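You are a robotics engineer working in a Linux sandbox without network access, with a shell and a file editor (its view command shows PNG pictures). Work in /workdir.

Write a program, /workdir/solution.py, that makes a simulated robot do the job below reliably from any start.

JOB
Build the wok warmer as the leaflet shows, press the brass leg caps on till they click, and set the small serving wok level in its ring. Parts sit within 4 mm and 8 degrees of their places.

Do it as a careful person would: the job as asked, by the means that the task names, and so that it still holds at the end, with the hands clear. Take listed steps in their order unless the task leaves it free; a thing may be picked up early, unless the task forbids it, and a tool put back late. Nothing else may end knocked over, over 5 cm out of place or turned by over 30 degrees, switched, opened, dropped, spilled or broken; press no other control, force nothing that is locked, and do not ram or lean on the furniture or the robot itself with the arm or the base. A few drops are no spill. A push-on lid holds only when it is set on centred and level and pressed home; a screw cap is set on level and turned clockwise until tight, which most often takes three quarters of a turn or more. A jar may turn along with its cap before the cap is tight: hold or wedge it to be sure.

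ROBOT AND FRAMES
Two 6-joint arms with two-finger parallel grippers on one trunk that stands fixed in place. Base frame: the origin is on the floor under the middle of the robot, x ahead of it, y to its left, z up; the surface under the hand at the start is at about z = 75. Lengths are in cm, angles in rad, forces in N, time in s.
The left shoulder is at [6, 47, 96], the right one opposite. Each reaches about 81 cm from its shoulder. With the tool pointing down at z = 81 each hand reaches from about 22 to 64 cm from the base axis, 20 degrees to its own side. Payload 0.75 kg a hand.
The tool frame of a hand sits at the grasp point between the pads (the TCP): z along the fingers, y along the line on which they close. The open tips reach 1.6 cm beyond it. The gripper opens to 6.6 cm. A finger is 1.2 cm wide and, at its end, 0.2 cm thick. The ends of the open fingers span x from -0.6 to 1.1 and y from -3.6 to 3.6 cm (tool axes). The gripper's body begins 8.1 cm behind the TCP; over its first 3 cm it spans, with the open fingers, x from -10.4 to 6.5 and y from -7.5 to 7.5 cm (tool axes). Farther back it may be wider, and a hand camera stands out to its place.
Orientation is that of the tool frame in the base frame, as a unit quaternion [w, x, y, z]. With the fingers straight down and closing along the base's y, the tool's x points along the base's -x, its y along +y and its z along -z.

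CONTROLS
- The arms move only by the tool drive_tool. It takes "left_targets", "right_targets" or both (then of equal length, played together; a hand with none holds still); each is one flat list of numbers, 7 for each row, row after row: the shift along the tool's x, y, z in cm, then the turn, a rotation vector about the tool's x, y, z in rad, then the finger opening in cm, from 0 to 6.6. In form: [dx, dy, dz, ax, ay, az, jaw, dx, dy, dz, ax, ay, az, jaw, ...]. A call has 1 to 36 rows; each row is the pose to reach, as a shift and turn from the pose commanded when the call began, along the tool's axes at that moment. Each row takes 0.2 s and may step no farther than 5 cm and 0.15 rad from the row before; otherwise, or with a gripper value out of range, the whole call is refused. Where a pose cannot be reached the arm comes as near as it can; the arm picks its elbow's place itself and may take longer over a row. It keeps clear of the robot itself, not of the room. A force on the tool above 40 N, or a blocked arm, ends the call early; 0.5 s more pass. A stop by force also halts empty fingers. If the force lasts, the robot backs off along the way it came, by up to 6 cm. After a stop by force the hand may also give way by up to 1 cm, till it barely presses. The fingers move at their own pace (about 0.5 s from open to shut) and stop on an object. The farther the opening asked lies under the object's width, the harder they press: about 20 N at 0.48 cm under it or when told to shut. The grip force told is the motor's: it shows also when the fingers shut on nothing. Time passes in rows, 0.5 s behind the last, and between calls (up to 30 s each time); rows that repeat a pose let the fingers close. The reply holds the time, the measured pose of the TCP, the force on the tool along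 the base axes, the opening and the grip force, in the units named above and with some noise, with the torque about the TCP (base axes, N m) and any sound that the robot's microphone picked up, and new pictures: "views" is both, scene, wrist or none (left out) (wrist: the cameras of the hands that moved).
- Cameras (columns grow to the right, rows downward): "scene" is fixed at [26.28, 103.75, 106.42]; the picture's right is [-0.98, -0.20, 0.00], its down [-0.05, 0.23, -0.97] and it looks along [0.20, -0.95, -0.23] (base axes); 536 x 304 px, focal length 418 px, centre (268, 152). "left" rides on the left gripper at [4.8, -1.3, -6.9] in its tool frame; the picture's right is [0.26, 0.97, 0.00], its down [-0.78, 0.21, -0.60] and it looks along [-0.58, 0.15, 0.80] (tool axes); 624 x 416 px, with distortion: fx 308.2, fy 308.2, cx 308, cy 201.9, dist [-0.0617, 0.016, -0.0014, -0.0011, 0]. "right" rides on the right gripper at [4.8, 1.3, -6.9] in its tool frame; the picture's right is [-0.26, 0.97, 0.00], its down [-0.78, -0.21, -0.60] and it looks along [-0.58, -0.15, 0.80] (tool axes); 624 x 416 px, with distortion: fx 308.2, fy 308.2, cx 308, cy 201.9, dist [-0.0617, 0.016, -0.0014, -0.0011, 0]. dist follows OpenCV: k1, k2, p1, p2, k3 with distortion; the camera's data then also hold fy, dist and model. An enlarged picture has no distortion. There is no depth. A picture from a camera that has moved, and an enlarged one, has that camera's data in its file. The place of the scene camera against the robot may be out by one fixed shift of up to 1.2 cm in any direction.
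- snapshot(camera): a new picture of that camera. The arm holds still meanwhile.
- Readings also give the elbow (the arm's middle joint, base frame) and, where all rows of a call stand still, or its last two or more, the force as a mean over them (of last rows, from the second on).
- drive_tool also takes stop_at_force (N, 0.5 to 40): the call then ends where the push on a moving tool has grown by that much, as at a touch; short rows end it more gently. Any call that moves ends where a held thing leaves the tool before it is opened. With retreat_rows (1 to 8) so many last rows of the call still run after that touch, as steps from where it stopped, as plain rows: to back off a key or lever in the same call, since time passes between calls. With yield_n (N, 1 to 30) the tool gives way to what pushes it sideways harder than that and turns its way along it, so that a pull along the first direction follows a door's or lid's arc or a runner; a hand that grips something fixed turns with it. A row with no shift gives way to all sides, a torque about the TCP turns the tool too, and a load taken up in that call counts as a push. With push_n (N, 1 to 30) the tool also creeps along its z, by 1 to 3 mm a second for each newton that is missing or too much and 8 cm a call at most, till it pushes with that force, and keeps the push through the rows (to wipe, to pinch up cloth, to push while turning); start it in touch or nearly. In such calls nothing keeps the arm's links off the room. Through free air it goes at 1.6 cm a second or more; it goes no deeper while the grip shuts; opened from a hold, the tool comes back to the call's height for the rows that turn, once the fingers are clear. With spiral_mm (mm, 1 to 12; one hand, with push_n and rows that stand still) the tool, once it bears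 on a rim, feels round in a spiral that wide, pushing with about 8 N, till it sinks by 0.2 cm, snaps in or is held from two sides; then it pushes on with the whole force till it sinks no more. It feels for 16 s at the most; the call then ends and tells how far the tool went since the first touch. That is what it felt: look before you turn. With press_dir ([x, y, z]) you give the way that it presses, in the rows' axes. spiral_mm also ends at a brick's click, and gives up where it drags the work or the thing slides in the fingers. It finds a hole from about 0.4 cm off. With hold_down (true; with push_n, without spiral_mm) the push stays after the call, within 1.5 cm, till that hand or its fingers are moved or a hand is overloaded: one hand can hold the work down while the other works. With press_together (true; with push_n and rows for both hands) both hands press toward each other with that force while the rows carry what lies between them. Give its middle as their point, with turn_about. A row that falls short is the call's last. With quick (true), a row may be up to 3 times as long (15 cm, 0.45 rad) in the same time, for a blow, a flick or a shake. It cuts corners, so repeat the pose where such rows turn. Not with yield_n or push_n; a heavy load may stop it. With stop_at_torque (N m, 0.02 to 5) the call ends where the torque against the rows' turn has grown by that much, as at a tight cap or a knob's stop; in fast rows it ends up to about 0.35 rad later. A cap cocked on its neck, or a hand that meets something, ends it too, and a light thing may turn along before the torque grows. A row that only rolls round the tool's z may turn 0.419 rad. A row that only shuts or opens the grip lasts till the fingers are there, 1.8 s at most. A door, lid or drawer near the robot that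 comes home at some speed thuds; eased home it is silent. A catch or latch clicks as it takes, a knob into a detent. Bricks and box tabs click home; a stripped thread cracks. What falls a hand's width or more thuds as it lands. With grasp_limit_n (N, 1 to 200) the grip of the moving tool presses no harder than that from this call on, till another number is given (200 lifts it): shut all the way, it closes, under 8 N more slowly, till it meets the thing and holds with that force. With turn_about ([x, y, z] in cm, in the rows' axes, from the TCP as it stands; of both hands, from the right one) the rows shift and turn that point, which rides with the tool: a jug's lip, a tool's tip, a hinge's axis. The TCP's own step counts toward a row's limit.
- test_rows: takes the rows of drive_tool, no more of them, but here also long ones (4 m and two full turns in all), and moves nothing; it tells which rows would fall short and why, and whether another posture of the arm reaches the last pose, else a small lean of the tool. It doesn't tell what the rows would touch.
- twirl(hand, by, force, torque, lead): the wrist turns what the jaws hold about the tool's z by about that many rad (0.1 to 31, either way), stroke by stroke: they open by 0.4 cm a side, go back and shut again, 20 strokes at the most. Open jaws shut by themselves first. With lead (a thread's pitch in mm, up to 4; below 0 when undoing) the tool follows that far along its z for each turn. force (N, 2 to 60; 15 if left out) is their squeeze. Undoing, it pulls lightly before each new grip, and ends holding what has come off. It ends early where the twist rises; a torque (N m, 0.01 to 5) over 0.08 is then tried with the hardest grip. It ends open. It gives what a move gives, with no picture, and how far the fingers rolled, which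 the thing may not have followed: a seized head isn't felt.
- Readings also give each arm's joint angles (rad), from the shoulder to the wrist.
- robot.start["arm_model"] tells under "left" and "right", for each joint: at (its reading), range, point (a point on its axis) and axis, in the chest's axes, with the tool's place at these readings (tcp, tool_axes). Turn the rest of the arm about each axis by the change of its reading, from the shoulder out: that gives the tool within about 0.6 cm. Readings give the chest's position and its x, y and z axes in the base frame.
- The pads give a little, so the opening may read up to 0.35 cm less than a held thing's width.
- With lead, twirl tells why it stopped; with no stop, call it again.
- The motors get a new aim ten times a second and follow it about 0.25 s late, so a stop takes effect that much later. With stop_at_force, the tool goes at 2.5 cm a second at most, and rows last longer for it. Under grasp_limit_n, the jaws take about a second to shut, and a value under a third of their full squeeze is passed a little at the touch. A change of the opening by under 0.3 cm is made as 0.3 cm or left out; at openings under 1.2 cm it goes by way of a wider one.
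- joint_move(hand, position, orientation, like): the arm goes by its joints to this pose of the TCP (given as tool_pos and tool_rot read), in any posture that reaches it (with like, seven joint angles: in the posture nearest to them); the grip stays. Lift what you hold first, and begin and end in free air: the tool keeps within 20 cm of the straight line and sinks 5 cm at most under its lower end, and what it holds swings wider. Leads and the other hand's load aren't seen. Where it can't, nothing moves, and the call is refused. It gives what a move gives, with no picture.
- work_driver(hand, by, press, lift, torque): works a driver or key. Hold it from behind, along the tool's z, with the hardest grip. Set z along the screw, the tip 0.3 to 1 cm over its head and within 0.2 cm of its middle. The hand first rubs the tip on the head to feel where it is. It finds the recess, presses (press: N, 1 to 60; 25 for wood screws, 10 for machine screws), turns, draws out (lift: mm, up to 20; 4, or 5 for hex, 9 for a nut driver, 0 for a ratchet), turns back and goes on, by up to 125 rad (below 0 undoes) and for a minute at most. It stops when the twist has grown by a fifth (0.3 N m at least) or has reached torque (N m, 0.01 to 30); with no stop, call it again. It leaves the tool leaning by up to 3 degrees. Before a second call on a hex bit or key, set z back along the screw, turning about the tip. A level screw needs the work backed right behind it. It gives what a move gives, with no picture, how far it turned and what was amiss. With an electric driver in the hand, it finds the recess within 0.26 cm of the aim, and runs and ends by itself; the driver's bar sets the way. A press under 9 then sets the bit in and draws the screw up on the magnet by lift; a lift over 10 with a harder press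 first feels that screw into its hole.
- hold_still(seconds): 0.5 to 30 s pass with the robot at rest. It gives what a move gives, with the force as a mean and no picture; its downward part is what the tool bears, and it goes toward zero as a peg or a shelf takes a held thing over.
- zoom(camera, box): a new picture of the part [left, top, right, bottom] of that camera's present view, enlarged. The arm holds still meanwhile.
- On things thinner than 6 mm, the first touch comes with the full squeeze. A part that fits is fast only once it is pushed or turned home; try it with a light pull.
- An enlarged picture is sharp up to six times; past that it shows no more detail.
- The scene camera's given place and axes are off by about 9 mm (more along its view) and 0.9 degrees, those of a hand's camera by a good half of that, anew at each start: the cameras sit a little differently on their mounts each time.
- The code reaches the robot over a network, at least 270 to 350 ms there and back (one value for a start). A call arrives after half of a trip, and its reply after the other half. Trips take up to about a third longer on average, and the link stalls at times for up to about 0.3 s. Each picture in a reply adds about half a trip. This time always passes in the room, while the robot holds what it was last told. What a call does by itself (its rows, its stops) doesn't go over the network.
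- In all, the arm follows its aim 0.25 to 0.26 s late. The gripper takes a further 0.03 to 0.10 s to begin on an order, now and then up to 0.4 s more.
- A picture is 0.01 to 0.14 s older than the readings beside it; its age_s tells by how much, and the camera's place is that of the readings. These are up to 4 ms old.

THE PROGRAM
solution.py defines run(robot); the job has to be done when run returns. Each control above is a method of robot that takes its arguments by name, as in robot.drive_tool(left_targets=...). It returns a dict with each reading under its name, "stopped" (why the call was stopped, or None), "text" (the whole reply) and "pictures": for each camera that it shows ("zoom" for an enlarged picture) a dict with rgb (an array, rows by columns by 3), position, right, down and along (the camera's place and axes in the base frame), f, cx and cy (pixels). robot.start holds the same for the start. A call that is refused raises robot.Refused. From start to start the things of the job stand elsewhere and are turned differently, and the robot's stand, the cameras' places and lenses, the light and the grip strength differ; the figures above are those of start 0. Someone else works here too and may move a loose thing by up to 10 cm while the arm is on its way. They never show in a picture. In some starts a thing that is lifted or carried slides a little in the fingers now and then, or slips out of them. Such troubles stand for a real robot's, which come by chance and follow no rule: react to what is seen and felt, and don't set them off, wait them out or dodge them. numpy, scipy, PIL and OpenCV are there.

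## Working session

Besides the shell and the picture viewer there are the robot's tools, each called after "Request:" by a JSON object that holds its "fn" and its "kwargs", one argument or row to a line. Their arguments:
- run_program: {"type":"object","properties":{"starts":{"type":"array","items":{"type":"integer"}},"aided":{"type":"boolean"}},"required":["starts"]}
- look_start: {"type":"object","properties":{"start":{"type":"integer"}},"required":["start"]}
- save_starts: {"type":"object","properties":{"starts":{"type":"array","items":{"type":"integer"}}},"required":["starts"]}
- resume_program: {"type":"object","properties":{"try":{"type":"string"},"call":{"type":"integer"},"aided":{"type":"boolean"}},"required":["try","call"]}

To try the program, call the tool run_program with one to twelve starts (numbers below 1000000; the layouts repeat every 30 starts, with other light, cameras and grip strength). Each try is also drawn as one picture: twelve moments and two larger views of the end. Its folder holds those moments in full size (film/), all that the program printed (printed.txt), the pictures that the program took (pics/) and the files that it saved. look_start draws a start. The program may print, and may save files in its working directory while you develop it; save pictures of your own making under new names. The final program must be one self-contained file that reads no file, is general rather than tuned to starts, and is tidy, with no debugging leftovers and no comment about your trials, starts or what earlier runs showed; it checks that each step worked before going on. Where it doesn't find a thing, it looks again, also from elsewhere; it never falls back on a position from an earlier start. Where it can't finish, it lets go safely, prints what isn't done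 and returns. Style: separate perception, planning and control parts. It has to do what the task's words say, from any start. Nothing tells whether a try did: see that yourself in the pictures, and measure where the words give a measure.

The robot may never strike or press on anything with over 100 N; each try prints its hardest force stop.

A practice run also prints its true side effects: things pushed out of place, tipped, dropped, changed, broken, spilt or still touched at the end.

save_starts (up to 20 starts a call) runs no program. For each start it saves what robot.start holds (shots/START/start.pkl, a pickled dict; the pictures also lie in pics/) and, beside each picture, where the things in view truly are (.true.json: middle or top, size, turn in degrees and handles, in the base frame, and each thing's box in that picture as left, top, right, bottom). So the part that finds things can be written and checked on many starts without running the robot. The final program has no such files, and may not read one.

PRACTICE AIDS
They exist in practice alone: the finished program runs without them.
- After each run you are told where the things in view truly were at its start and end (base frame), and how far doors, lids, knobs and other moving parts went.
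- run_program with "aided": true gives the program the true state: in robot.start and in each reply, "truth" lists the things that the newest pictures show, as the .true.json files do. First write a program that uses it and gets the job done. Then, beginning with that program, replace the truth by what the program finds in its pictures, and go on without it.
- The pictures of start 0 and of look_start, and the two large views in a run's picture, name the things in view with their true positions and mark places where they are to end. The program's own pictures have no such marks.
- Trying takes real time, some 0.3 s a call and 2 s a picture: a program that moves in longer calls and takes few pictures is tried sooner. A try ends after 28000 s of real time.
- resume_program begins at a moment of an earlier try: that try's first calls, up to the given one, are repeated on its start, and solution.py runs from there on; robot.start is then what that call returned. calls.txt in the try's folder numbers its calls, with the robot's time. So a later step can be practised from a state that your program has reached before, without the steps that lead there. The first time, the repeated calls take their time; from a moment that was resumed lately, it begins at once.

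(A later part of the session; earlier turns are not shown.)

```bash
cd /workdir && cat src/60_control.py src/70_world.py
```

```text
# ----------------------------------------------------------------------------
# Control: moving soft, rubbing joints to where they are wanted
# ----------------------------------------------------------------------------

class Trouble(Exception):
    """A step did not go as planned and has to be looked at afresh."""


class Arm:
    """One arm. `aim` is what the motors are told; friction leaves each joint a `BAND` behind it."""

    BAND = np.array([3.0, 13.0, 7.5, 3.0, 3.5, 3.0]) * 1e-3
    STIFFNESS = np.array([43.0, 265.0, 227.0, 10.4, 37.0, 10.4]) * 100  # N cm per rad

    def __init__(self, rig, side):
        self.rig, self.side = rig, side
        self.chain = Kinematics(side, rig.robot.start)
        self.read(rig.robot.start)
        self.aim, self.way = self.q.copy(), np.zeros(6)
        self.jaw = Hand.WIDEST

    def read(self, reply):
        self.q = self.chain.joints_of_reply(reply)
        self.opening = reply[self.side + "_width"]
        self.force = np.array(reply.get(self.side + "_mean force", reply[self.side + "_wrist_force"]))

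    @property
    def pose(self):
        return self.chain.tool(self.q)

    def rows_needed(self, a, b):
        step = difference(self.chain.forward(b), self.chain.forward(a))
        return max(np.linalg.norm(step[:3]) / 4.2, np.linalg.norm(step[3:]) / 0.115, np.abs(b - a).max() / 0.16)

    def send(self, aims, rests=1, **options):
        """Plays joint aims as rows of drive_tool; tells why it ended early, or None."""
        rows, last = [], self.aim
        for aim in aims:
            count = max(int(np.ceil(self.rows_needed(last, aim))), 1)
            rows += [last + (aim - last) * (k + 1) / count for k in range(count)]
            last = aim
        rows += [last] * rests
        while rows:
            origin, targets = inverse(self.chain.forward(self.aim)), []
            for aim in rows[:36]:
                step = origin @ self.chain.forward(aim)
                if np.linalg.norm(rotation_vector(step)) > 2.0:
                    break
                targets.append([*step[:3, 3], *rotation_vector(step), self.jaw])
            reply = self.rig.call("drive_tool", **{self.side + "_targets": np.ravel(targets).tolist()}, **options)
            self.aim, rows = rows[len(targets) - 1], rows[len(targets):]
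            if reply["stopped"] or "out of reach" in reply["text"]:
                self.aim, self.way = self.q.copy(), np.zeros(6)
                return reply["stopped"] or "out of reach"
        return None

    def follow(self, path, pace=1.0, rests=1, free=True, **options):
        """Takes the joints through `path`, leading each by its friction.

        `pace` is the share of the top speed, for all or for each point. After a `free` move, what is left
        between aim and joint is taken as the motors' own error, and the next move starts from it.
        """
        start, last, aim, aims = self.q, self.q, self.aim, []
        for q, speed in zip(path, np.broadcast_to(pace, len(path))):
            moving = np.abs(q - last) > 0.0008
            self.way = np.where(moving, np.sign(q - last), self.way)
            count = max(int(np.ceil(self.rows_needed(last, q) / speed)), 1)
            aims += [np.where(moving, last + (q - last) * (k + 1) / count + self.way * self.BAND, aim) for k in range(count)]
            last, aim = np.where(moving, q, last), aims[-1]
        stopped = self.send(aims, rests, **options)
        if free and not stopped:
            slid = (np.abs(self.q - start) > 0.002) & (last != start)
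            self.aim = np.where(slid, self.q + self.way * self.BAND, np.clip(self.aim, self.q - self.BAND, self.q + self.BAND))
        return stopped

    def move(self, path, pace=1.0, rests=1, **options):
        """Follows a path through free air."""
        stopped = self.follow(path, pace, rests, **options)
        miss = np.linalg.norm(self.pose[:3, 3] - self.chain.tool(path[-1])[:3, 3])
        if stopped or miss > 2.0:
            raise Trouble(f"the {self.side} arm did not arrive ({stopped or 'held back'})")

    def joints_near(self, T, point):
        """Joints that bring a point of the hand to its place at pose T, turning no big joint back by a hair."""
        here = apply(self.pose, point)
        weights = np.repeat([1 / 0.02, 1 / 0.006], 3)
        error = weights * np.r_[apply(T, point) - here, difference(T, self.pose)[3:]]
        J = weights[:, None] * self.chain.jacobian(self.q + self.chain.offsets, here)
        usable = np.ones(6, bool)
        for _ in range(3):
            step = np.linalg.lstsq(np.vstack([J * usable, np.eye(6) / 0.1]), np.r_[error, np.zeros(6)], rcond=None)[0]
            usable[:3] &= ~((step * self.way < 0) & (np.abs(step) < (0.003, 0.012, 0.012, 0, 0, 0)))[:3]
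        return self.q + step * usable

    def creep(self, T, point, **options):
        """A short, slow and exact move."""
        return self.follow([self.joints_near(T, point)], pace=0.12, rests=0, **options)

    def settle(self, T, point, tolerance=0.1):
        """Creeps until a point of the hand is at its place; tells how far off it stays."""
        for _ in range(3):
            self.creep(T, point)
            miss = np.linalg.norm(apply(self.pose, point) - apply(T, point))
            if miss < tolerance:
                break
        return miss

    def slide(self, T, pace=0.3):
        """A straight move."""
        poses = straight(self.pose, T)
        if self.chain.slack(poses).min() < -0.05:
            raise Trouble(f"the {self.side} arm can't reach so far")
        self.move(self.chain.joints(poses), pace, rests=0)

    def strain(self, force):
        """How far the aims have to lie beyond the joints for the hand to push with this force."""
        return force @ self.chain.jacobian(self.q, self.chain.forward(self.q)[:3, 3])[:3] / self.STIFFNESS

    def push(self, T, force, rows=3):
        """Holds the hand to the pose T while it pushes with a force."""
        aim = self.chain.joints(T) + self.strain(force)
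        self.way = np.sign(aim - self.q)
        return self.send(np.linspace(self.aim, aim + self.way * self.BAND, rows + 1)[1:])

    def relax(self):
        self.send(np.linspace(self.aim, self.q, 3)[1:])
        self.way = np.zeros(6)

    def grip(self, opening):
        self.jaw = float(np.clip(opening, 0, Hand.WIDEST))
        self.send([self.aim])


class Rig:
    """The robot: both arms and their cameras."""

    def __init__(self, robot):
        self.robot = robot
        self.left, self.right = Arm(self, "left"), Arm(self, "right")
        self.arms = (self.left, self.right)
        self.reply, self.clicks = robot.start, 0

    def other(self, arm):
        return self.right if arm is self.left else self.left

    def call(self, name, **arguments):
        self.reply = getattr(self.robot, name)(**arguments)
        self.clicks += "click" in self.reply["text"]
        if "left_tool_pos" in self.reply:
            for arm in self.arms:
                arm.read(self.reply)
        return self.reply

    def view(self, arm, picture, margin):
        other = self.other(arm)
        return View(picture, arm.chain.camera(arm.q), moved(arm.pose, Hand.fingers(arm.opening)),
                    moved(other.pose, Hand.solids(other.opening)), margin)

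    def look(self, arm, margin=0.08):
        arm.send([], rests=1, views="wrist")
        return self.view(arm, self.reply["pictures"][arm.side], margin)

    def enlarge(self, arm, view, point, radius):
        """A closer picture of a ball that the arm's last view shows."""
        half = max(view.focal * radius / np.linalg.norm(point - view.eye), 52) * np.array([1, 2 / 3])
        half *= min(1, *(view.size / 2 / half))
        centre = np.clip(view.project(point), half, view.size - half)
        reply = self.call("zoom", camera=arm.side, box=np.r_[centre - half, centre + half].astype(int).tolist())
        closer = self.view(arm, reply["pictures"]["zoom"], view.margin)
        swing = inverse(arm.chain.forward(arm.q) @ arm.chain.given_mount) @ given_camera_pose(reply["pictures"]["zoom"])
        closer.camera = closer.camera @ pose(rotation=swing[:3, :3])
        return closer
# ----------------------------------------------------------------------------
# Planning: what is where, and paths that keep clear of it
# ----------------------------------------------------------------------------

@dataclass(eq=False)
class Thing:
    shape: Shape
    pose: np.ndarray
    mounted: bool = False
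    studied: bool = False  # whether a close look has shown which way up it lies

    @property
    def centre(self):
        return apply(self.pose, self.shape.middle)

    @property
    def cloud(self):
        return apply(self.pose, self.shape.cloud)

    @property
    def solids(self):
        return moved(self.pose, self.shape.solids)


class World:
    """The things found so far. Until the table has been surveyed, all below `unknown_top` counts as taken."""

    def __init__(self):
        self.things, self.boards = [], []
        self.base = None
        self.clutter = np.zeros((0, 3))
        self.unknown_top = TABLE + 12.0
        self.front, self.back = 22.0, 74.0

    def all_of(self, shape):
        return [thing for thing in self.things if thing.shape is shape]

    def place_base(self, T):
        """Moves the base, and all that is mounted on it."""
        if self.base is None:
            self.base = Thing(BASE, T, mounted=True)
            self.things.append(self.base)
        change = T @ inverse(self.base.pose)
        for thing in self.things:
            if thing.mounted:
                thing.pose = change @ thing.pose

    def assembly(self):
        if self.base is None:
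            return BASE
        return Assembly([(inverse(self.base.pose) @ thing.pose, thing.shape) for thing in self.things if thing.mounted])

    def floor(self, points, margin=0.0):
        heights = np.full(points.shape[:-1], TABLE)
        for board in self.boards:
            local = apply(inverse(board.pose), points)
            heights[(np.abs(local[..., :2]) < board.shape.half + margin).all(-1)] = TABLE + Board.THICKNESS
        if self.base:
            on_base = np.linalg.norm(points[..., :2] - self.base.pose[:2, 3], axis=-1) < Base.RADIUS + margin
            heights[on_base] = TABLE + Base.FLOOR
        return heights

    def solids(self, *left_out):
        return [solid for thing in self.things + self.boards if thing not in left_out for solid in thing.solids]

    def obstacles(self, *left_out):
        return Obstacles(self, [self.clutter] + [thing.cloud for thing in self.things + self.boards if thing not in left_out])


class Obstacles:
    """Distances from a hand, or from what it holds, to the things of the world as they lie now."""

    FAR = 2.5

    def __init__(self, world, clouds):
        self.world = world
        self.points = np.vstack([np.zeros((1, 3))] + clouds)
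        self.tree = cKDTree(self.points)
        self.top = self.points[:, 2].max()

    def over_floor(self, points):
        """From sets of points (..., n, 3) to the floor, to what leans at the back and to the robot's trunk."""
        floor = np.maximum(self.world.floor(points, 0.1), self.world.unknown_top)
        back = self.world.back + 0.25 * (points[..., 2] - TABLE) - points[..., 0]
        return np.minimum(np.minimum(points[..., 2] - floor, back), points[..., 0] - 14.0).min(-1)

    def gap(self, T, solids):
        """From solids that ride with the pose T to the nearest thing."""
        gap = self.FAR
        for place, hull in moved(T, solids):
            corners = apply(place, hull.corners)
            low, high = corners.min(0) - gap, corners.max(0) + gap
            if low[2] < self.top:
                near = self.points[((self.points > low) & (self.points < high)).all(1)]
                gap = hull.distance(apply(inverse(place), near)).min(initial=gap)
        return gap

    def hand(self, T, opening):
        return min(self.over_floor(apply(T, Hand.corners(opening))), self.gap(T, Hand.solids(opening)))

    def load(self, points):
        near = points[points[:, 2] < self.top + self.FAR]
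        gap = self.tree.query(near, distance_upper_bound=self.FAR)[0].min(initial=self.FAR)
        return min(self.over_floor(points), gap)


HAND_BALLS = np.array([(0, 0, -0.5, 4.2), (0, 4, -5, 3.6), (0, -4, -5, 3.6), (0, 5.5, -8.6, 3.2), (0, -5.5, -8.6, 3.2),
                       (4.6, 0, -8.2, 3.0), (-7, 0, -11.5, 4.6), (0, 0, -11, 4.0), (0, 0, -16, 4.5)])


def arm_balls(chain, q):
    """Balls (x, y, z, radius) that wrap an arm."""
    links = chain.links(q)
    shoulder, elbow, wrist = (links[k][:3, 3] for k in (1, 2, 3))
    return np.vstack([np.c_[apply(links[5] @ shift(z=chain.HAND), HAND_BALLS[:, :3]), HAND_BALLS[:, 3]],
                      np.c_[np.linspace(shoulder, elbow, 5), np.full(5, 6.5)],
                      np.c_[np.linspace(elbow, wrist, 6)[1:], np.full(5, 5.0)]])


def balls_gap(a, b):
    return (np.linalg.norm(a[:, None, :3] - b[:, :3], axis=-1) - a[:, None, 3] - b[:, 3]).min()


def view_pose(chain, target, distance, facing, pitch, pixel=(310, 115)):
    """The pose of a hand whose camera has the target at this distance and pixel."""
    T = tool_pose((0, 0, 0), facing, pitch)
    ray = unit([pixel[0] - 308, pixel[1] - 202, 308])
    return pose(target - apply(T @ chain.mount, ray * distance)) @ T


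class Router:
    """Paths for one arm, with its load if it has one, past the things and the other arm."""

    MARGIN = 1.2

    def __init__(self, arm, other, obstacles, load=None):
        self.arm, self.chain, self.obstacles = arm, arm.chain, obstacles
        self.other = arm_balls(other.chain, other.q)
        self.load = None if load is None else load[::max(len(load) // 400, 1)]

    def clearance(self, q):
        T = self.chain.tool(q)
        gap = min(self.obstacles.hand(T, max(self.arm.opening, self.arm.jaw)), balls_gap(arm_balls(self.chain, q), self.other) - 1.5)
        return gap if self.load is None else min(gap, self.obstacles.load(apply(T, self.load)))

    def allows(self, T):
        return self.chain.slack(T) > 0.02 and self.clearance(self.chain.joints(T)) > self.MARGIN

    def doorway(self, T, way, least):
        """The nearest pose, at least so far from T along `way`, at which the hand is in the clear."""
        poses = np.array([pose(distance * way) @ T for distance in least + np.arange(9) * 1.5])
        poses = poses[:max(np.logical_and.accumulate(self.chain.slack(poses) > 0.02).sum(), 1)]
        gaps = [min(self.clearance(q), self.MARGIN) for q in self.chain.joints(poses)]
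        return poses[np.argmax(gaps)]

    def is_clear(self, a, b):
        """Whether the joints can go from a to b; close to the ends it may be as tight as they are."""
        count = int(3 * self.arm.rows_needed(a, b)) + 2
        steps = np.linspace(a, b, count + 1)
        ends = [(self.chain.tool(q)[:3, 3], self.clearance(q) - 0.15) for q in (a, b)]
        for k in sorted(range(1, count), key=lambda k: -(k & -k)):
            position = self.chain.tool(steps[k])[:3, 3]
            needed = min(self.MARGIN, *(gap + 0.1 * np.linalg.norm(position - end) for end, gap in ends))
            if self.clearance(steps[k]) < needed:
                return False
        return True

    def above(self, q, height):
        """Joints of a pose higher by `height`, drawn toward the shoulder as far as that needs."""
        T = self.chain.tool(q)
        inward = unit((self.chain.shoulder - T[:3, 3]) * (1, 1, 0))
        for drawn in (0, 2, 4, 7, 11):
            higher = pose(height * UP + drawn * inward) @ T
            if self.chain.slack(higher) > 0.02:
                return self.chain.joints(higher)
        return q

    def route(self, goal):
        """Joint waypoints to the pose `goal`, or None."""
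        a, b = self.arm.q, self.chain.joints(goal)
        for rise, fall in ((0, 0), (4, 0), (0, 4), (4, 4), (9, 4), (4, 9), (9, 9), (15, 9), (9, 15), (16, 16)):
            stops = [a] + [self.above(q, h) for q, h in ((a, rise), (b, fall)) if h] + [b]
            if all(self.is_clear(p, q) for p, q in zip(stops, stops[1:])):
                return stops[1:]
        home = self.chain.joints(rest_pose(self.chain))
        for rise, fall in ((0, 0), (6, 6), (14, 14)):
            stops = [a, self.above(a, rise), home, self.above(b, fall), b]
            if all(self.is_clear(p, q) for p, q in zip(stops, stops[1:])):
                return stops[1:]
        return None


def rest_pose(chain):
    return tool_pose((34, -chain.sign * 36, 103), chain.sign * 0.4, 0.2)
```

```bash
cd /workdir && cat src/72_grips.py src/74_planner.py src/75_scout.py
```

```text
# ----------------------------------------------------------------------------
# Planning: ways to hold each part, and the choice among them
# ----------------------------------------------------------------------------

def pinch(pitch, bite):
    """A hand in the x-z plane whose pads meet at the origin, `bite` behind the tips."""
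    return turn_y(np.pi - pitch) @ shift(-Hand.TIP_X, 0, bite - Hand.TIP_Z)


class Grips:
    """Tool poses in a part's frame with their costs; each may be turned by any of the part's symmetries."""

    ROUGH = 5.0

    def __init__(self, width, opening, symmetries, choices):
        self.width, self.opening, self.symmetries = width, opening, symmetries
        self.poses, self.costs = (np.array(a) for a in zip(*choices))


def grips_across(shape, heights, bites, room, others=()):
    """Across a turned part; earlier heights and bites are the better ones."""
    pitches = np.radians(np.r_[0:60:10, 60:180:15])
    return Grips(2 * shape.radius, min(2 * shape.radius + room, Hand.WIDEST), turns_about_z(24),
                 [(shift(z=height) @ pinch(pitch, bite), 0.3 * i + 0.5 * j + 0.6 * min(pitch ** 2, 2))
                  for i, height in enumerate(heights) for j, bite in enumerate(bites) for pitch in np.r_[pitches, -pitches[1:]]]
                 + list(others))


def any_way(shape):
    """Rough grips, only good for shifting a small part that lies on its side."""
    return [(pose(shape.middle) @ turn_y(np.pi / 2) @ turn_z(a) @ pinch(pitch, bite), Grips.ROUGH + 2 - bite + abs(np.sin(2 * a)))
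            for a in np.arange(16) * np.pi / 8 for pitch in (0, 0.3, 0.6, 0.8) for bite in (0.45, 0.25)]


GRIPS = {
    HOLDER: grips_across(HOLDER, (1.7, 2.0, 1.3), (0.6,), 1.0),
    CELL: grips_across(CELL, (3.1, 3.3, 2.6, 1.7), (0.5,), 1.4),
    COLLAR: grips_across(COLLAR, (0.75, 0.9, 0.45), (0.5,), 1.0),
    LEG: grips_across(LEG, (6.6, 7.1, 6.0), (0.9, 0.3), 1.8),
    CAP: grips_across(CAP, (0.75, 0.9, 0.6), (0.5, 0.25), 1.5, any_way(CAP)),
    PLATE: Grips(2 * Plate.HALF_THICK, 2.0, turns_about_z(2),
                 [(shift(x, 0, 4.7) @ pinch(pitch, 0.9), 0.6 * abs(x) + 0.6 * pitch ** 2)
                  for x in (0, -1.2, 1.2, -2.4, 2.4) for pitch in np.radians(np.arange(-70, 71, 10))]),
    RING: Grips(3.66, 5.2, turns_about_z(4),
                [(turn_z(a) @ shift(7.07, 0, 0.3) @ turn_z(side * np.pi / 2) @ pinch(pitch, 0.9), 3 * a ** 2 + 2 * pitch ** 2)
                 for a in (0, -0.2, 0.2, -0.4, 0.4) for side in (-1, 1) for pitch in np.radians(np.arange(-45, 46, 15))]),
    WOK: Grips(0.3, 3.0, turns_about_z(2),
               [(turn_z(a) @ shift(7.7, 0, 5.0) @ turn_y(0.48) @ turn_z(side * np.pi / 2) @ pinch(pitch, 0.9), 4 * pitch ** 2)
                for a in np.radians(np.arange(40, 141, 10)) for side in (-1, 1) for pitch in (0, -0.3, 0.3, -0.6, 0.6)]),
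}
SOCKET_GRIPS = Grips(2 * Base.SOCKET[1], 3.1, turns_about_z(1),
                     [(shift(x, y, Base.FLOOR + height) @ turn_z(azimuth((-x, -y)) + a) @ shift(-outward) @ pinch(pitch, 0.5),
                       5 * (height - 0.8) + 5 * outward + 0.3 * a ** 2)
                      for x, y in Base.SOCKETS for height in (0.8, 1.0, 1.2) for outward in (0, 0.2, 0.35)
                      for a in np.linspace(-0.8, 0.8, 9) for pitch in np.radians(np.arange(0, 51, 10))])


class Options:
    """What each grip costs an arm on a part at pose T. Clearances are worked out only when they matter."""

    BACK, LIFT, LEAST_GAP = 4.0, 3.0, 0.12

    def __init__(self, arm, grips, T, obstacles, opening):
        self.arm, self.obstacles, self.opening = arm, obstacles, opening
        self.tools = T @ grips.symmetries[None] @ grips.poses[:, None]
        slack = np.min([arm.chain.slack(tools) for tools in
                        (self.tools, self.tools @ shift(z=-self.BACK), raised(self.tools, self.LIFT))], 0)
        q = arm.chain.joints(self.tools)
        self.costs = np.where(slack > 0.03, q[..., 3] ** 2 + 0.15 * q[..., 5] ** 2 + 0.15 / np.maximum(slack, 0.03), np.inf)
        within = np.isfinite(self.costs)
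        self.costs[within] += np.where(obstacles.over_floor(apply(self.tools[within], Hand.corners(opening))) > self.LEAST_GAP, 0, np.inf)
        self.checked = np.zeros(self.costs.shape, bool)

    def best_tool(self, grip):
        return self.tools[grip, self.costs[grip].argmin()]

    def settled(self, grip):
        """Whether the cost of this grip is final; if not, it gets nearer to that."""
        key = grip, self.costs[grip].argmin()
        if self.checked[key]:
            return True
        gap, T = np.inf, self.tools[key]
        for passed in [T @ shift(z=-back) for back in (0, 1.5, self.BACK, 7)] + [raised(T, 1.5), raised(T, 4)]:
            if gap > self.LEAST_GAP:
                gap = min(gap, self.obstacles.hand(passed, self.opening))
        self.costs[key] += 0.25 / gap if gap > self.LEAST_GAP else np.inf
        self.checked[key] = True
        return False


def best_grip(costs, *ends):
    """The cheapest grip that serves at all the ends, and its cost; None if there is none."""
    while True:
        totals = costs + sum(end.costs.min(1) for end in ends)
        grip = totals.argmin()
        if not np.isfinite(totals[grip]):
            return None, np.inf
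        if all([end.settled(grip) for end in ends]):
            return grip, totals[grip]
# ----------------------------------------------------------------------------
# Planning: how a part gets to its place, and the base within reach
# ----------------------------------------------------------------------------

RING_LEVEL = Base.FLOOR + 7.8

# The leaflet's steps in their order: for each kind of part, how deep it goes in and its poses on the base.
DESIGN = {
    HOLDER: (0.6, [shift(z=Base.FLOOR)]),
    CELL: (2.3, [shift(z=Base.FLOOR + 0.3)]),
    COLLAR: (0.9, [shift(z=Base.FLOOR + 0.3 + CELL.height - 0.9)]),
    PLATE: (0.85, [raised(T, Base.FLOOR) for T in Base.SLOTS]),
    LEG: (1.2, [shift(x, y, Base.FLOOR) for x, y in Base.SOCKETS]),
    RING: (1.6, [shift(z=RING_LEVEL)]),
    CAP: (1.0, [shift(x, y, RING_LEVEL + RING.height) for x, y in Base.SOCKETS]),
    WOK: (1.4, [shift(z=RING_LEVEL + RING.height - 1.42)]),
}


@dataclass
class Place:
    """Where a part may be set down, in the frame of the base if that is given. It first meets its counterpart `mouth` above that."""

    local: np.ndarray
    mouth: float = 0.0
    base: Thing = None

    @property
    def pose(self):
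        return self.base.pose @ self.local if self.base else self.local


@dataclass
class Transfer:
    """One arm takes a part at tool pose `start` and lets go of it at tool pose `end`."""

    arm: Arm
    thing: Thing
    start: np.ndarray
    end: np.ndarray
    place: Place
    cost: float


@dataclass
class Drag:
    """One arm grips a socket at tool pose `start` and draws the base along `way`."""

    arm: Arm
    start: np.ndarray
    way: np.ndarray
    length: float


class Planner:
    RELEASE = 1.2  # how much wider than the part the jaws go to let go

    def __init__(self, rig, world):
        self.rig, self.world = rig, world
        self.random = np.random.default_rng(0)

    def places(self, shape):
        """Where the parts of this shape belong; those farthest from the parts board come first."""
        mouth, poses = DESIGN[shape]
        places = [Place(T, mouth, self.world.base) for T in poses]
        return sorted(places, key=lambda place: -level_distance(place.pose[:3, 3], self.rig.right.chain.shoulder))

    def free_spots(self, thing):
        """Clear, flat spots: one handy for each arm, and one for both."""
        span = [board.pose[1, 3] for board in self.world.boards]
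        spots = grid(np.arange(self.world.front + 5, self.world.back - 10, 1.5), np.arange(min(span) - 10, max(span), 1.5), (0,))
        spots[:, 2] = self.world.floor(spots)
        room = thing.shape.size + 1.5
        flat = np.ptp(self.world.floor(spots[:, None] + circle(room, 12)[0]), axis=1) == 0
        clear = self.world.obstacles(thing).tree.query(spots + 0.5 * UP)[0] > room + 1
        spots = spots[flat & clear]
        strains = [np.abs(level_distance(spots, arm.chain.shoulder) - 44) for arm in self.rig.arms]
        return [spots[strain.argmin()] for strain in (*strains, np.maximum(*strains)) if len(spots)]

    def stopovers(self, thing):
        """Places where the part may be set down to be taken afresh."""
        places = [place for place in (self.places(thing.shape) if thing.shape in (LEG, PLATE) else [])
                  if all(level_distance(place.pose[:3, 3], other.pose[:3, 3]) > 1.5 for other in self.world.all_of(thing.shape))]
        restings = {LEG: LEG.lying(), PLATE: [], RING: turns_about_z(16)[:4], WOK: turns_about_z(12)[:6],
                    COLLAR: COLLAR.standing()}.get(thing.shape, thing.shape.standing() + thing.shape.lying())
        return places + [Place(pose(spot) @ resting) for spot in self.free_spots(thing) for resting in restings]

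    def transfer(self, thing, goal, boldness=0.0):
        """The next move of a part toward its goal: straight there, or by way of a stopover.

        `boldness` shuffles the grips, so that one that has failed isn't tried over and over.
        """
        grips = GRIPS[thing.shape]
        costs = grips.costs + boldness * self.random.random(len(grips.costs))
        obstacles = self.world.obstacles(thing)
        release = min(grips.width + self.RELEASE, grips.opening)
        starts = [Options(arm, grips, aligned(thing), obstacles, grips.opening) for arm in self.rig.arms]
        ends = [Options(arm, grips, goal.pose, obstacles, release) for arm in self.rig.arms]

        def cheapest(firsts, seconds, place):
            found, usable = [], (grips.costs < Grips.ROUGH) | (tilt_of(place.pose) > 1)
            for first, second in zip(firsts, seconds):
                grip, cost = best_grip(np.where(usable, costs, np.inf), first, second)
                if grip is not None:
                    found.append(Transfer(first.arm, thing, first.best_tool(grip), second.best_tool(grip), place, cost))
            return min(found, key=lambda move: move.cost, default=None)

        direct = cheapest(starts, ends, goal)
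        if direct:
            return direct
        detours = []
        for place in self.stopovers(thing):
            between = [Options(arm, grips, place.pose, obstacles, grips.opening) for arm in self.rig.arms]
            first = cheapest(starts, between, place)
            if first:
                second = cheapest(between, ends, goal)
                first.cost += 20 + (second.cost if second else 100 * (1 + tilt_of(place.pose)))
                if second or tilt_of(place.pose) < tilt_of(thing.pose) - 0.5:
                    detours.append(first)
        return min(detours, key=lambda move: move.cost, default=None)

    def awkwardness(self, centres):
        """How badly a base at these centres lies for the arms."""
        left, right = (level_distance(centres, arm.chain.shoulder) for arm in self.rig.arms)
        return np.maximum(right - 53, 0) + 0.5 * np.maximum(left - 55, 0)

    def draws(self, centre, room):
        """(arm, way, ends) of the straight draws of the base from here. An arm is strong only toward its shoulder."""
        for arm in self.rig.arms:
            for angle in azimuth(arm.chain.shoulder - centre) + np.linspace(-0.36, 0.36, 7):
                lengths = np.arange(1, 15)
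                ends = centre + lengths[:, None] * heading(angle)
                clear = np.logical_and.accumulate(room(ends) > np.minimum(0.9, room(centre[None]) - 0.1) + 0.05 * lengths)
                if clear[1]:
                    yield arm, heading(angle), ends[clear][1:]

    def drag(self):
        """The next draw that brings the base nearer to the arms, or None if none is worth while."""
        base = self.world.base
        centre, tree = base.pose[:3, 3], cKDTree(self.world.obstacles(base).points[:, :2])

        def room(centres):
            return np.minimum(tree.query(centres[:, :2])[0], centres[:, 0] - self.world.front + 1) - Base.RADIUS

        choices = []
        for arm, way, ends in self.draws(centre, room):
            for end in ends:
                later = [self.awkwardness(second).min() + 1.5 for _, _, second in self.draws(end, room)]
                cost = min([self.awkwardness(end), *later]) + 0.1 * self.awkwardness(end)
                choices.append((cost, arm, way, level_distance(end, centre)))
        options = {arm: Options(arm, SOCKET_GRIPS, base.pose, self.world.obstacles(), SOCKET_GRIPS.opening) for arm in self.rig.arms}
        tools = base.pose @ SOCKET_GRIPS.poses
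        for cost, arm, way, length in sorted(choices, key=lambda choice: choice[0]):
            if cost > 1.1 * self.awkwardness(centre) - 1.5:
                break
            leading = unit((tools[:, :3, 3] - centre) * (1, 1, 0)) @ way
            usable = (leading > 0.4) & (arm.chain.slack(pose(length * way) @ tools) > 0.05)
            grip, _ = best_grip(SOCKET_GRIPS.costs + np.where(usable, 6 * (1 - leading), np.inf), options[arm])
            if grip is not None:
                return Drag(arm, tools[grip], way, length)
        return None


def like(goal, T, shape):
    """Of the poses in which the shape looks as it does at `goal`, the one nearest to T."""
    symmetries = GRIPS[shape].symmetries
    if len(symmetries) >= 24:
        return frame(goal[:3, 3], goal[:3, 2], T[:3, 0])
    return max(goal @ symmetries, key=lambda same: same[:3, 0] @ T[:3, 0])


def aligned(thing):
    """The thing's pose; a round part is turned so that its x axis points up the slope."""
    if len(GRIPS[thing.shape].symmetries) < 24 or tilt_of(thing.pose) < 0.05:
        return thing.pose
    return frame(thing.pose[:3, 3], thing.pose[:3, 2], UP)
# ----------------------------------------------------------------------------
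# Looking round: where to put the cameras, and what they tell of the world
# ----------------------------------------------------------------------------

class Scout:
    """Moves the hand cameras about and keeps the world up to date."""

    def __init__(self, rig, world):
        self.rig, self.world = rig, world
        self.calibration = Calibration(arm.chain for arm in rig.arms)

    def go(self, arm, poses):
        """Takes the open hand to the first of these poses that it can get to."""
        arm.jaw = Hand.WIDEST
        router = Router(arm, self.rig.other(arm), self.world.obstacles())
        for T in islice(filter(router.allows, poses), 12):
            path = router.route(T)
            if path:
                return arm.move(path)
        raise Trouble(f"the {arm.side} arm finds no way")

    def park(self, arm):
        if np.linalg.norm(difference(arm.pose, rest_pose(arm.chain))) > 3:
            self.go(arm, [rest_pose(arm.chain)])

    def stances(self, arm, target, distance, facing=None, pitch=0.1):
        """Poses from which the arm's camera sees the target, the nearest to the wish first."""
        radial = azimuth(target - arm.chain.shoulder)
        facing = radial if facing is None else facing
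        changes = grid((0, 4, 9, 15), np.linspace(-1.5, 1.5, 11), np.linspace(-0.8, 0.8, 9))
        order = np.argsort(((changes / (6, 0.6, 0.3)) ** 2).sum(1))
        return (view_pose(arm.chain, target, distance + d, facing + f, pitch + p) for d, f, p in changes[order])

    def look_at(self, arm, target, distance, **wish):
        self.go(arm, self.stances(arm, np.asarray(target, float), distance, **wish))
        return self.rig.look(arm)

    def sight_base(self, arm, view):
        """Finds the base in a fresh view and learns from it about the arm."""
        fits = []
        if self.calibration.sightings:
            doubt = self.calibration.doubt(arm.chain, arm.q)
            if np.linalg.norm(doubt[:3]) < 1.5:
                fits.append(fit_shape(self.world.assembly(), [view], self.world.base.pose, doubt))
        if not fits or fits[0].support < 0.6:
            fits += find_base(view, self.world.assembly())
        fits = [fit for fit in fits if fit.support > 0.42 and fit.seen > 0.55]
        if not fits:
            return False
        fit = best_of(fits)
        seen = open_side(view, self.world.assembly(), fit.pose).pose if fit.seen > 0.85 or not self.world.base else fit.pose
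        self.calibration.add(arm.chain, arm.q, fit)
        self.world.place_base(min(quarter_turns(self.calibration.base_pose()), key=lambda T: abs(difference(T, seen)[5])))
        return True

    def seek_base(self, arm):
        """Looks where the base was seen last, then all over the middle of the table."""
        places = [self.world.base.pose[:2, 3]] if self.world.base else []
        for x, y in places + [(48, 8), (40, -2), (40, 20), (56, 0), (56, 18), (46, -14), (46, 30)]:
            self.go(arm, self.stances(arm, np.array([x, y, TABLE]), 33))
            if self.sight_base(arm, self.rig.look(arm, margin=0.5)):
                return
        raise Trouble("the base is nowhere to be seen")

    def calibrate(self, arm, count):
        """Looks at the base from the stances of which least is known."""
        self.seek_base(arm)
        choices = grid((21, 26, 33), np.linspace(-1.8, 1.8, 9), np.linspace(-0.5, 0.55, 6), (230, 390))
        for _ in range(count):
            target = self.world.base.centre
            radial = azimuth(target - arm.chain.shoulder)
            poses = np.array([view_pose(arm.chain, target, d, radial + f, p, (u, 115)) for d, f, p, u in choices])
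            joints = arm.chain.joints(poses)
            doubts = [np.linalg.norm(self.calibration.doubt(arm.chain, q)[:3]) if slack > 0.1 else np.inf
                      for q, slack in zip(joints, arm.chain.slack(poses))]
            self.go(arm, poses[np.argsort(np.abs(np.array(doubts) - 1.0))])
            choices = choices[~(np.abs(joints - arm.q).max(1) < 0.35)]
            if not self.sight_base(arm, self.rig.look(arm, margin=0.3)):
                self.seek_base(arm)

    def refine(self, thing, views, twists, count=4):
        """Fits a thing, near where it is believed to be, to the views that show it best."""
        points, solids = thing.cloud[::len(thing.shape.cloud) // 40 + 1], self.world.solids(thing)
        merits = [view.shows(points).mean() ** 2 / np.linalg.norm(view.eye - thing.centre) for view in views]
        best = [views[k] for k in np.argsort(merits)[::-1][:count] if merits[k] > 0.3 * max(merits)]
        return fit_shape(thing.shape, best or views[:1], thing.pose, twists, solids)

    def search(self, shape, views, centre, reach, restings, count=1):
        """Up to `count` things of this shape, not known yet, that the views show within `reach` of the centre."""
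        cell = 0.28 + shape.size / 45
        places = grid(*[np.arange(-r, r, cell) + c for c, r in zip(centre, np.broadcast_to(reach, 2))], (TABLE,))
        places = places[(places[:, 0] > self.world.front - 1) & (places[:, 0] < self.world.back)]
        if not isinstance(shape, Board):
            places[:, 2] = self.world.floor(places)
            for other in self.world.things:
                if isinstance(other.shape, Turned):
                    places = places[level_distance(places, other.centre) > 0.8 * other.shape.radius + 0.3]
        scores = np.array([sweep(shape, resting, views, places, cell) for resting in restings])
        found = []
        for k in peaks(places, scores.max(0) - 0.11, 1.5 * shape.size, count + 2):
            tilt = 0.003 if isinstance(shape, Board) else min(0.12, 0.4 / shape.size)
            likely = np.argsort(-scores[:, k])[:10 if shape in (RING, WOK) else 3]
            fit = best_of([self.refine(Thing(shape, pose(places[k]) @ restings[i]), views,
                                       freedom((0.4, 0.4, 0.25), (tilt, tilt, 0.1))) for i in likely])
            if fit.support > 0.3:
                found.append((fit.support * scores[:, k].max(), Thing(shape, fit.pose)))
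        return [thing for _, thing in sorted(found, key=lambda pair: -pair[0])[:count]]

    def look_round(self, arm, centre, offsets, facing):
        return [self.look_at(arm, (*(centre[:2] + offset), TABLE + 1), 28, facing=facing + 0.02 * offset[1])
                for offset in np.array(offsets, float)]

    def find_board(self, arm, shape, side):
        """Looks over the board that lies to this side of the base; gives the views."""
        front, back = self.world.front, self.world.back
        centre, views = np.array([(front + back) / 2, self.world.base.pose[1, 3] + 28 * side]), []
        reach = (back - front) / 2 - shape.half[0] + 3, 16
        for offsets in ([(-15, -8), (-15, 8), (4, 8), (4, -8)], [(-6, 0), (12, 0), (-6, 16 * side), (-6, -16 * side)]):
            views += self.look_round(arm, centre, offsets, -0.15 * side)
            found = self.search(shape, views, centre, reach, shape.standing())
            if found:
                T = found[0].pose
                self.world.boards.append(Thing(shape, levelled(T)))
                return views
        raise Trouble(f"the {shape.name} is nowhere to be seen")

    def take_stock(self, views, board, wanted):
        """Adds the things on and round a board that are still missing; tells whether all are there now."""
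        for shape, count in wanted.items():
            for rack in {PLATE: PLATE_RACKS, LEG: LEG_RACKS}.get(shape, []):
                thing = Thing(shape, board.pose @ rack)
                if all(level_distance(other.centre, thing.centre) > 2 for other in self.world.all_of(shape)):
                    if self.refine(thing, views, freedom(0.15, 0.015)).support > 0.25:
                        self.world.things.append(thing)
            for restings in (shape.standing(), shape.restings()):
                missing = count - len(self.world.all_of(shape))
                if missing > 0:
                    self.world.things += self.search(shape, views, board.pose[:2, 3], board.shape.half + 11, restings, missing)
        return all(len(self.world.all_of(shape)) >= count for shape, count in wanted.items())

    def find_clutter(self, views):
        """Strongly coloured stuff on the bare table, such as cloth, which the fingers are to keep out of."""
        cells = grid(np.arange(self.world.front, self.world.back, 0.5), np.arange(-70, 60, 0.5), (TABLE + 0.5,))
        cells = cells[self.world.floor(cells, 1.5) == TABLE]
        cells = cells[self.world.obstacles().tree.query(cells)[0] > 1.2]
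        coloured, shown = np.zeros((2, len(cells)))
        for view in views:
            pixels = view.project(cells)[None]
            colours = sample(view.colours(1.6), pixels)[0]
            shown += view.is_free(pixels)[0]
            coloured += view.is_free(pixels)[0] & (colours @ GREEN > 0.25)
        cells = cells[(coloured > 1) & (coloured == shown)]
        self.world.clutter = np.vstack([cells, cells + UP])

    def survey(self):
        left, right = self.rig.arms
        views = self.find_board(right, PARTS_BOARD, -1)
        board = self.world.boards[0]
        centre = board.pose[:3, 3]
        self.world.front, self.world.back = centre[0] - board.shape.half[0] - 4, centre[0] + board.shape.half[0] + 4
        parts = {CELL: 1, COLLAR: 1, HOLDER: 1, PLATE: 3, LEG: 4, CAP: 4}
        for offsets, facing in (([(13, -9), (14, 5), (-3, -17), (-5, 15)], 0.2), ([(-18, 0), (0, 0), (17, -13), (15, 13)], 0.6),
                                ([(-16, -18), (-16, 18), (5, 22), (5, -22), (19, 0)], -0.3)):
            views += self.look_round(right, centre, offsets, facing)
            if self.take_stock(views, board, parts):
                break
        self.find_clutter(views)
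        self.park(right)
        views = self.find_board(left, WOK_BOARD, 1)
        board = self.world.boards[1]
        for offsets in ([(-10, 0), (10, 0)], [(-10, -15), (10, -15), (0, 15)]):
            views += self.look_round(left, board.pose[:3, 3], offsets, -0.1)
            if self.take_stock(views, board, {RING: 1, WOK: 1}):
                break
        self.world.unknown_top = TABLE
```

```bash
cd /workdir && cat src/76_inspector.py src/80_worker.py src/90_job.py
```

```text
# ----------------------------------------------------------------------------
# Looking closely: at a part before it is taken, and at its place while it goes in
# ----------------------------------------------------------------------------

class Lost(Trouble):
    """A thing is not where it was believed to be."""

    def __init__(self, thing):
        super().__init__(f"the {thing.shape.name} is not where it was")
        self.thing = thing


class Inspector:
    """Measures single things from close by."""

    ORIENTATIONS = [turn_z(2 * np.pi * k / count) @ turn_x(tilt) for tilt, count in
                    ((0, 1), (0.5, 6), (1.05, 9), (np.pi / 2, 12), (2.1, 9), (2.6, 6), (np.pi, 1)) for k in range(count)]

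    def __init__(self, rig, world, scout):
        self.rig, self.world, self.scout = rig, world, scout

    def nearest_arm(self, point):
        return min(self.rig.arms, key=lambda arm: level_distance(point, arm.chain.shoulder))

    def close_view(self, arm, thing, view):
        return self.rig.enlarge(arm, view, thing.centre, 2 * thing.shape.size + 0.5) if thing.shape.size < 2 else view

    def inspect(self, arm, thing):
        """Sharpens the pose of a thing from where the hand waits to take it."""
        view = self.close_view(arm, thing, self.rig.look(arm))
        tilt = 0.08 if 0.1 < tilt_of(thing.pose) < 3.0 else 0.012
        twists = freedom((0.3, 0.3, 0.2), (tilt, tilt, 0.05), pivot=thing.centre, origin=thing.pose[:3, 3])
        fit = fit_shape(thing.shape, [view], thing.pose, twists, self.world.solids(thing))
        if fit.support < 0.42:
            raise Lost(thing)
        thing.pose = fit.pose
        return fit

    def study(self, thing):
        """Finds out exactly how a thing lies; tells whether it is there at all."""
        shape, arm, solids = thing.shape, self.nearest_arm(thing.centre), self.world.solids(thing)
        stances = self.scout.stances(arm, thing.centre, 16 + 1.5 * shape.size)
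        self.scout.go(arm, (T for T in stances if not hidden(solids, (T @ arm.chain.mount)[:3, 3], thing.cloud[::7]).mean() > 0.1))
        view = self.close_view(arm, thing, self.rig.look(arm))
        guesses = [pose(thing.centre) @ R @ pose(-shape.middle) for R in self.ORIENTATIONS] if shape is CAP else [thing.pose]
        tilt = 0.15 / shape.size ** 0.5
        fit = best_of([fit_shape(shape, [view], T, freedom(0.25, tilt, pivot=thing.centre, origin=T[:3, 3]), solids)
                       for T in guesses])
        thing.pose, thing.studied = fit.pose, True
        return fit.support > (0.6 if shape is CAP else 0.42)

    def find(self, shape, near):
        """Looks for a thing in ever wider circles round a point, and adds it to the world."""
        views = {arm: [] for arm in self.rig.arms}
        for reach, offsets in ((14, [(-7, -6), (-7, 6), (6, -6), (6, 6)]), (32, grid((-16, 0, 16), (-20, 0, 20))),
                               (70, grid((-12, 10), (-56, -38, 38, 56)))):
            spots = np.clip(near[:2] + np.array(offsets), (self.world.front + 4, -52), (self.world.back - 6, 46))
            for spot in np.unique(spots, axis=0):
                arm = self.nearest_arm(spot)
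                self.scout.park(self.rig.other(arm))
                views[arm].append(self.scout.look_at(arm, (*spot, TABLE + 1), 28))
            for thing in self.scout.search(shape, sum(views.values(), []), near[:2], reach, shape.restings(), count=3):
                self.world.things.append(thing)
                self.scout.park(self.rig.other(self.nearest_arm(thing.centre)))
                if self.study(thing):
                    return thing
                self.world.things.remove(thing)
        raise Trouble(f"a {shape.name} is nowhere to be seen")

    def watch(self, arm, thing, goal, end):
        """Sets the arm's camera to see the thing go to its goal, while the other hand works at tool pose `end`."""
        worker, shape = self.rig.other(arm), thing.shape
        points = apply(goal, shape.cloud[::len(shape.cloud) // 30 + 1])
        target = points.mean(0)
        radial = azimuth(target - arm.chain.shoulder)
        poses = np.array([view_pose(arm.chain, target, distance + shape.size / 2, radial + facing, pitch) for distance, facing, pitch
                          in grid((22, 27, 33), np.linspace(-1.5, 1.5, 11), (0, 0.25, 0.5, 0.75))])
        busy = np.vstack([arm_balls(worker.chain, q) for q in worker.chain.joints(np.array(
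            [worker.pose, end, raised(end, 3), end @ shift(z=-Options.BACK)]))])
        solids = moved(end, Hand.solids(worker.opening)) + self.world.solids(thing)
        own_ray = unit((end @ worker.chain.mount)[:3, 3] - target)
        choices = []
        for T in poses[arm.chain.slack(poses) > 0.1]:
            q, eye = arm.chain.joints(T), (T @ arm.chain.mount)[:3, 3]
            if balls_gap(arm_balls(arm.chain, q), busy) > 3.0:
                ray = unit(eye - target)
                choices.append((3 * hidden(solids, eye, points).mean() + (ray @ own_ray) ** 2 + ray[2] ** 2
                                + np.linalg.norm(eye - target) / 25 + 0.15 * np.abs(q - arm.q).max(), T))
        self.scout.go(arm, [T for _, T in sorted(choices, key=lambda choice: choice[0])])

    def gauge(self, arm, thing, twists):
        """Measures the base as this arm finds it, and a thing near it, with both cameras."""
        world, watcher = self.world, self.rig.other(arm)
        assembly, in_the_way = world.assembly(), [solid for t in world.things if not t.mounted for solid in t.solids]
        far_view = self.rig.look(watcher)
        far = fit_shape(assembly, [far_view], levelled(world.base.pose), freedom(0.3, (0.01, 0.01, 0.02)), in_the_way)
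        if far.support < 0.4:
            raise Lost(world.base)
        far_view = self.close_view(watcher, thing, far_view)
        near_view = self.rig.look(arm)
        near = fit_shape(assembly, [near_view], levelled(far.pose), freedom(0.2, 0.008), in_the_way)
        world.place_base(near.pose)
        far_view.correct(near.pose @ inverse(far.pose))
        fit = fit_shape(thing.shape, [far_view, near_view], thing.pose, twists, world.solids(thing))
        thing.pose = fit.pose
        return fit
# ----------------------------------------------------------------------------
# Control: taking parts, setting them in, pressing caps and drawing the base
# ----------------------------------------------------------------------------

@dataclass
class Hold:
    arm: Arm
    thing: Thing
    in_hand: np.ndarray  # the thing's pose in the tool's frame
    origin: Place

    @property
    def point(self):
        return self.in_hand[:3, 3]

    @property
    def cloud(self):
        return apply(self.in_hand, self.thing.shape.cloud)

    def follow(self):
        self.thing.pose = self.arm.pose @ self.in_hand


def is_at(thing, place, sideways, upward, turned):
    miss = difference(thing.pose, like(place.pose, thing.pose, thing.shape))
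    return np.linalg.norm(miss[:2]) < sideways and abs(miss[2]) < upward and np.linalg.norm(miss[3:]) < turned


class Worker:
    """Carries out the planner's moves, checking each of them."""

    TIPS = np.array([Hand.TIP_X, 0.0, Hand.TIP_Z - 0.5])

    def __init__(self, rig, world, scout, inspector):
        self.rig, self.world, self.scout, self.inspector = rig, world, scout, inspector
        self.hold = None

    def router(self, arm):
        if self.hold and self.hold.arm is arm:
            return Router(arm, self.rig.other(arm), self.world.obstacles(self.hold.thing), self.hold.cloud)
        return Router(arm, self.rig.other(arm), self.world.obstacles())

    def enter(self, arm, T, way, least):
        """Takes the hand to a pose in the clear, at least so far from T along `way`."""
        for last_try in (False, True):
            router = self.router(arm)
            spare = min(balls_gap(arm_balls(arm.chain, arm.chain.joints(pose(d * way) @ T)), router.other) for d in (0, least))
            path = router.route(router.doorway(T, way, least)) if spare > 3 or last_try else None
            if path:
                return arm.move(path)
            if last_try:
                raise Trouble(f"the {arm.side} arm finds no way")
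            self.scout.park(self.rig.other(arm))

    def leave(self, arm, way, least):
        arm.slide(self.router(arm).doorway(arm.pose, way, least))

    def face(self, arm, T, opening):
        """Brings the open hand to just behind the pose T."""
        arm.jaw = opening
        self.enter(arm, T, -T[:3, 2], Options.BACK)
        arm.slide(T @ shift(z=-Options.BACK))

    def clasp(self, arm, T, width):
        """Goes on to the pose T and shuts the hand on something this wide."""
        arm.slide(T @ shift(z=-2.4))
        arm.settle(T @ shift(z=-1.7), self.TIPS)
        arm.creep(T @ shift(z=-0.8), self.TIPS)
        arm.creep(T, self.TIPS, free=False)
        if np.linalg.norm(apply(arm.pose, self.TIPS) - apply(T, self.TIPS)) > 0.4:
            self.leave(arm, -T[:3, 2], Options.BACK)
            raise Trouble("a finger has met something")
        opening = arm.jaw
        arm.grip(0)
        if not max(width - 0.45, 0.08) < arm.opening < width + 0.3:
            self.let_go(arm, opening)
            raise Trouble("the fingers have shut on the wrong thing")

    def let_go(self, arm, opening):
        arm.relax()
        arm.grip(opening)
        self.hold = None
        self.leave(arm, -arm.pose[:3, 2], Options.BACK)

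    def draw(self, drag):
        """Slides the base over the table by one of its sockets."""
        arm, base = drag.arm, self.world.base
        grip = inverse(base.pose) @ drag.start
        self.scout.park(self.rig.other(arm))
        self.face(arm, drag.start, SOCKET_GRIPS.opening)
        fit = fit_shape(BASE, [self.rig.look(arm)], base.pose, freedom(0.3, 0.01))
        if fit.support < 0.38:
            raise Lost(base)
        self.clasp(arm, fit.pose @ grip, SOCKET_GRIPS.width)
        origin, force, gone = arm.pose, 9.0, 0.0
        while gone < drag.length - 0.8 and force < 30 and arm.opening > 1.5:
            spin = turn_z(yaw_of(arm.pose) - yaw_of(origin))
            ahead = pose(origin[:3, 3] + (gone + 0.5) * drag.way, (spin @ origin)[:3, :3])
            if arm.push(ahead, force * drag.way):
                break
            step = (arm.pose[:3, 3] - origin[:3, 3]) @ drag.way - gone
            gone, force = gone + step, force + (2 if step < 0.7 else -1.5 if step > 1.5 else 0)
        self.world.place_base(pose((arm.pose - origin)[:3, 3] * (1, 1, 0)) @ base.pose)
        self.let_go(arm, SOCKET_GRIPS.opening)

    def take(self, move):
        arm, thing, grips = move.arm, move.thing, GRIPS[move.thing.shape]
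        self.face(arm, move.start, grips.opening)
        believed = thing.pose
        self.inspector.inspect(arm, thing)
        start = like(thing.pose, believed, thing.shape) @ inverse(believed) @ move.start
        self.clasp(arm, start, grips.width)
        self.hold = Hold(arm, thing, inverse(start) @ thing.pose, Place(thing.pose, 1.2 if thing.shape in (LEG, PLATE) else 0.0))
        arm.slide(raised(arm.pose, 1.6), pace=0.15)
        self.leave(arm, UP, 1.5)

    def measure(self, place, looseness):
        """Finds out how the part sits in the hand, and where the base is."""
        hold = self.hold
        hold.follow()
        if hold.arm.opening < max(GRIPS[hold.thing.shape].width - 0.45, 0.08):
            raise Lost(hold.thing)
        if place.base:
            twists = freedom((0.25, 0.15, 0.25), (0.03, 0.08, 0.03), hold.arm.pose,
                             pivot=apply(hold.arm.pose, self.TIPS), origin=hold.thing.pose[:3, 3])
            self.inspector.gauge(hold.arm, hold.thing, looseness * twists)
            hold.in_hand = inverse(hold.arm.pose) @ hold.thing.pose

    def tool_at(self, place):
        """The tool pose that has the held part at its place."""
        hold = self.hold
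        T = like(place.pose, hold.thing.pose, hold.thing.shape) @ inverse(hold.in_hand)
        if hold.arm.chain.slack(T) < -0.03 or self.world.obstacles(hold.thing).hand(T, hold.arm.opening) < -0.1:
            raise Trouble(f"the {hold.thing.shape.name} sits badly in the hand")
        return T

    def seat(self, place):
        """Lowers the part into its place; tells whether the hand got down."""
        arm, point, end = self.hold.arm, self.hold.point, self.tool_at(place)
        arm.settle(raised(end, place.mouth + 0.35), point, tolerance=0.08)
        arm.creep(raised(end, -0.1), point, free=False)
        for force in (3, 7):
            if (apply(arm.pose, point) - apply(end, point))[2] > 0.1:
                arm.push(end, -force * UP)
        return (apply(arm.pose, point) - apply(end, point))[2] < 0.3

    def press(self):
        """Presses the held cap down until it clicks; tells whether it did."""
        arm, clicks, T = self.hold.arm, self.rig.clicks, self.hold.arm.pose
        for force in range(10, 35, 4):
            if arm.push(T, -force * UP) or self.rig.clicks > clicks:
                break
        arm.relax()
        return self.rig.clicks > clicks

    def deliver(self, place, end):
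        """Sets the held part down at its place, for which the hand is planned to be at `end`."""
        hold = self.hold
        arm, thing = hold.arm, hold.thing
        self.enter(arm, end, UP, place.mouth + 2.5)
        hold.follow()
        if place.base:
            self.inspector.watch(self.rig.other(arm), thing, like(place.pose, thing.pose, thing.shape), end)
        self.measure(place, 1.0)
        for _ in range(3):
            end = self.tool_at(place)
            arm.slide(pose((0, 0, max(arm.pose[2, 3] - end[2, 3], place.mouth + 1.5))) @ end)
            arm.slide(raised(end, place.mouth + 1.0))
            self.measure(place, 0.4)
            self.seat(place)
            if thing.shape is CAP and place.base:
                self.press()
            self.measure(place, 0.4)
            if not place.base or is_at(thing, place, 0.25, 0.3, 0.1):
                grips = GRIPS[thing.shape]
                return self.let_go(arm, min(grips.width + Planner.RELEASE, grips.opening))
            arm.relax()
            arm.slide(raised(arm.pose, place.mouth + 1.5), pace=0.15)
            self.measure(place, 0.6)
        raise Trouble(f"the {thing.shape.name} does not go in")

    def put_back(self):
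        hold = self.hold
        hold.arm.relax()
        self.leave(hold.arm, UP, 3.0)
        self.deliver(hold.origin, like(hold.origin.pose, hold.origin.pose, hold.thing.shape) @ inverse(hold.in_hand))
# ----------------------------------------------------------------------------
# The job
# ----------------------------------------------------------------------------

class Job:
    TRIES = 10

    def __init__(self, robot):
        self.rig, self.world = Rig(robot), World()
        self.scout = Scout(self.rig, self.world)
        self.inspector = Inspector(self.rig, self.world, self.scout)
        self.planner = Planner(self.rig, self.world)
        self.worker = Worker(self.rig, self.world, self.scout, self.inspector)

    def calibrate(self, arm, count):
        self.scout.park(self.rig.other(arm))
        self.scout.calibrate(arm, count)

    def get_ready(self):
        left, right = self.rig.arms
        self.calibrate(left, 8)
        self.calibrate(right, 7)
        self.calibrate(left, 0)
        self.scout.park(left)
        self.scout.survey()
        self.bring_base_near()
        self.calibrate(left, 0)
        self.calibrate(right, 4)

    def bring_base_near(self):
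        for _ in range(6):
            drag = self.planner.drag()
            if drag is None:
                return
            try:
                self.worker.draw(drag)
            except Trouble:
                pass
            self.scout.seek_base(drag.arm)

    def next_move(self, shape, place, boldness):
        loose = [thing for thing in self.world.all_of(shape) if not thing.mounted]
        for thing in loose:
            if not thing.studied and (shape is CAP or tilt_of(thing.pose) > 0.1):
                self.scout.park(self.rig.other(self.inspector.nearest_arm(thing.centre)))
                if not self.inspector.study(thing):
                    raise Lost(thing)
        if not loose:
            loose = [self.inspector.find(shape, self.world.boards[shape in (RING, WOK)].centre)]
        moves = [move for move in (self.planner.transfer(thing, place, boldness) for thing in loose) if move]
        if not moves:
            raise Trouble(f"no hand can bring a {shape.name} to its place")
        return min(moves, key=lambda move: move.cost)

    def mount(self, shape, place):
        for attempt in range(self.TRIES):
            try:
                move = self.next_move(shape, place, 0.5 * attempt)
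                self.worker.take(move)
                self.worker.deliver(move.place, move.end)
                if move.place is place:
                    self.inspector.gauge(move.arm, move.thing, freedom(0.15, 0.03))
                    if is_at(move.thing, place, 0.3, 0.3, 0.1):
                        move.thing.pose, move.thing.mounted = like(place.pose, move.thing.pose, shape), True
                        return
            except Trouble as trouble:
                self.recover(trouble)
        raise Trouble(f"the {shape.name} could not be put in its place")

    def recover(self, trouble):
        if self.worker.hold:
            self.worker.put_back()
        if isinstance(trouble, Lost):
            if trouble.thing is self.world.base:
                self.calibrate(self.inspector.nearest_arm(self.world.base.centre), 0)
            else:
                self.world.things.remove(trouble.thing)
                self.inspector.find(trouble.thing.shape, trouble.thing.centre)

    def build(self):
        self.get_ready()
        for shape in DESIGN:
            for place in self.planner.places(shape):
                self.mount(shape, place)
        for arm in self.rig.arms:
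            self.scout.park(arm)


def run(robot):
    Job(robot).build()
```

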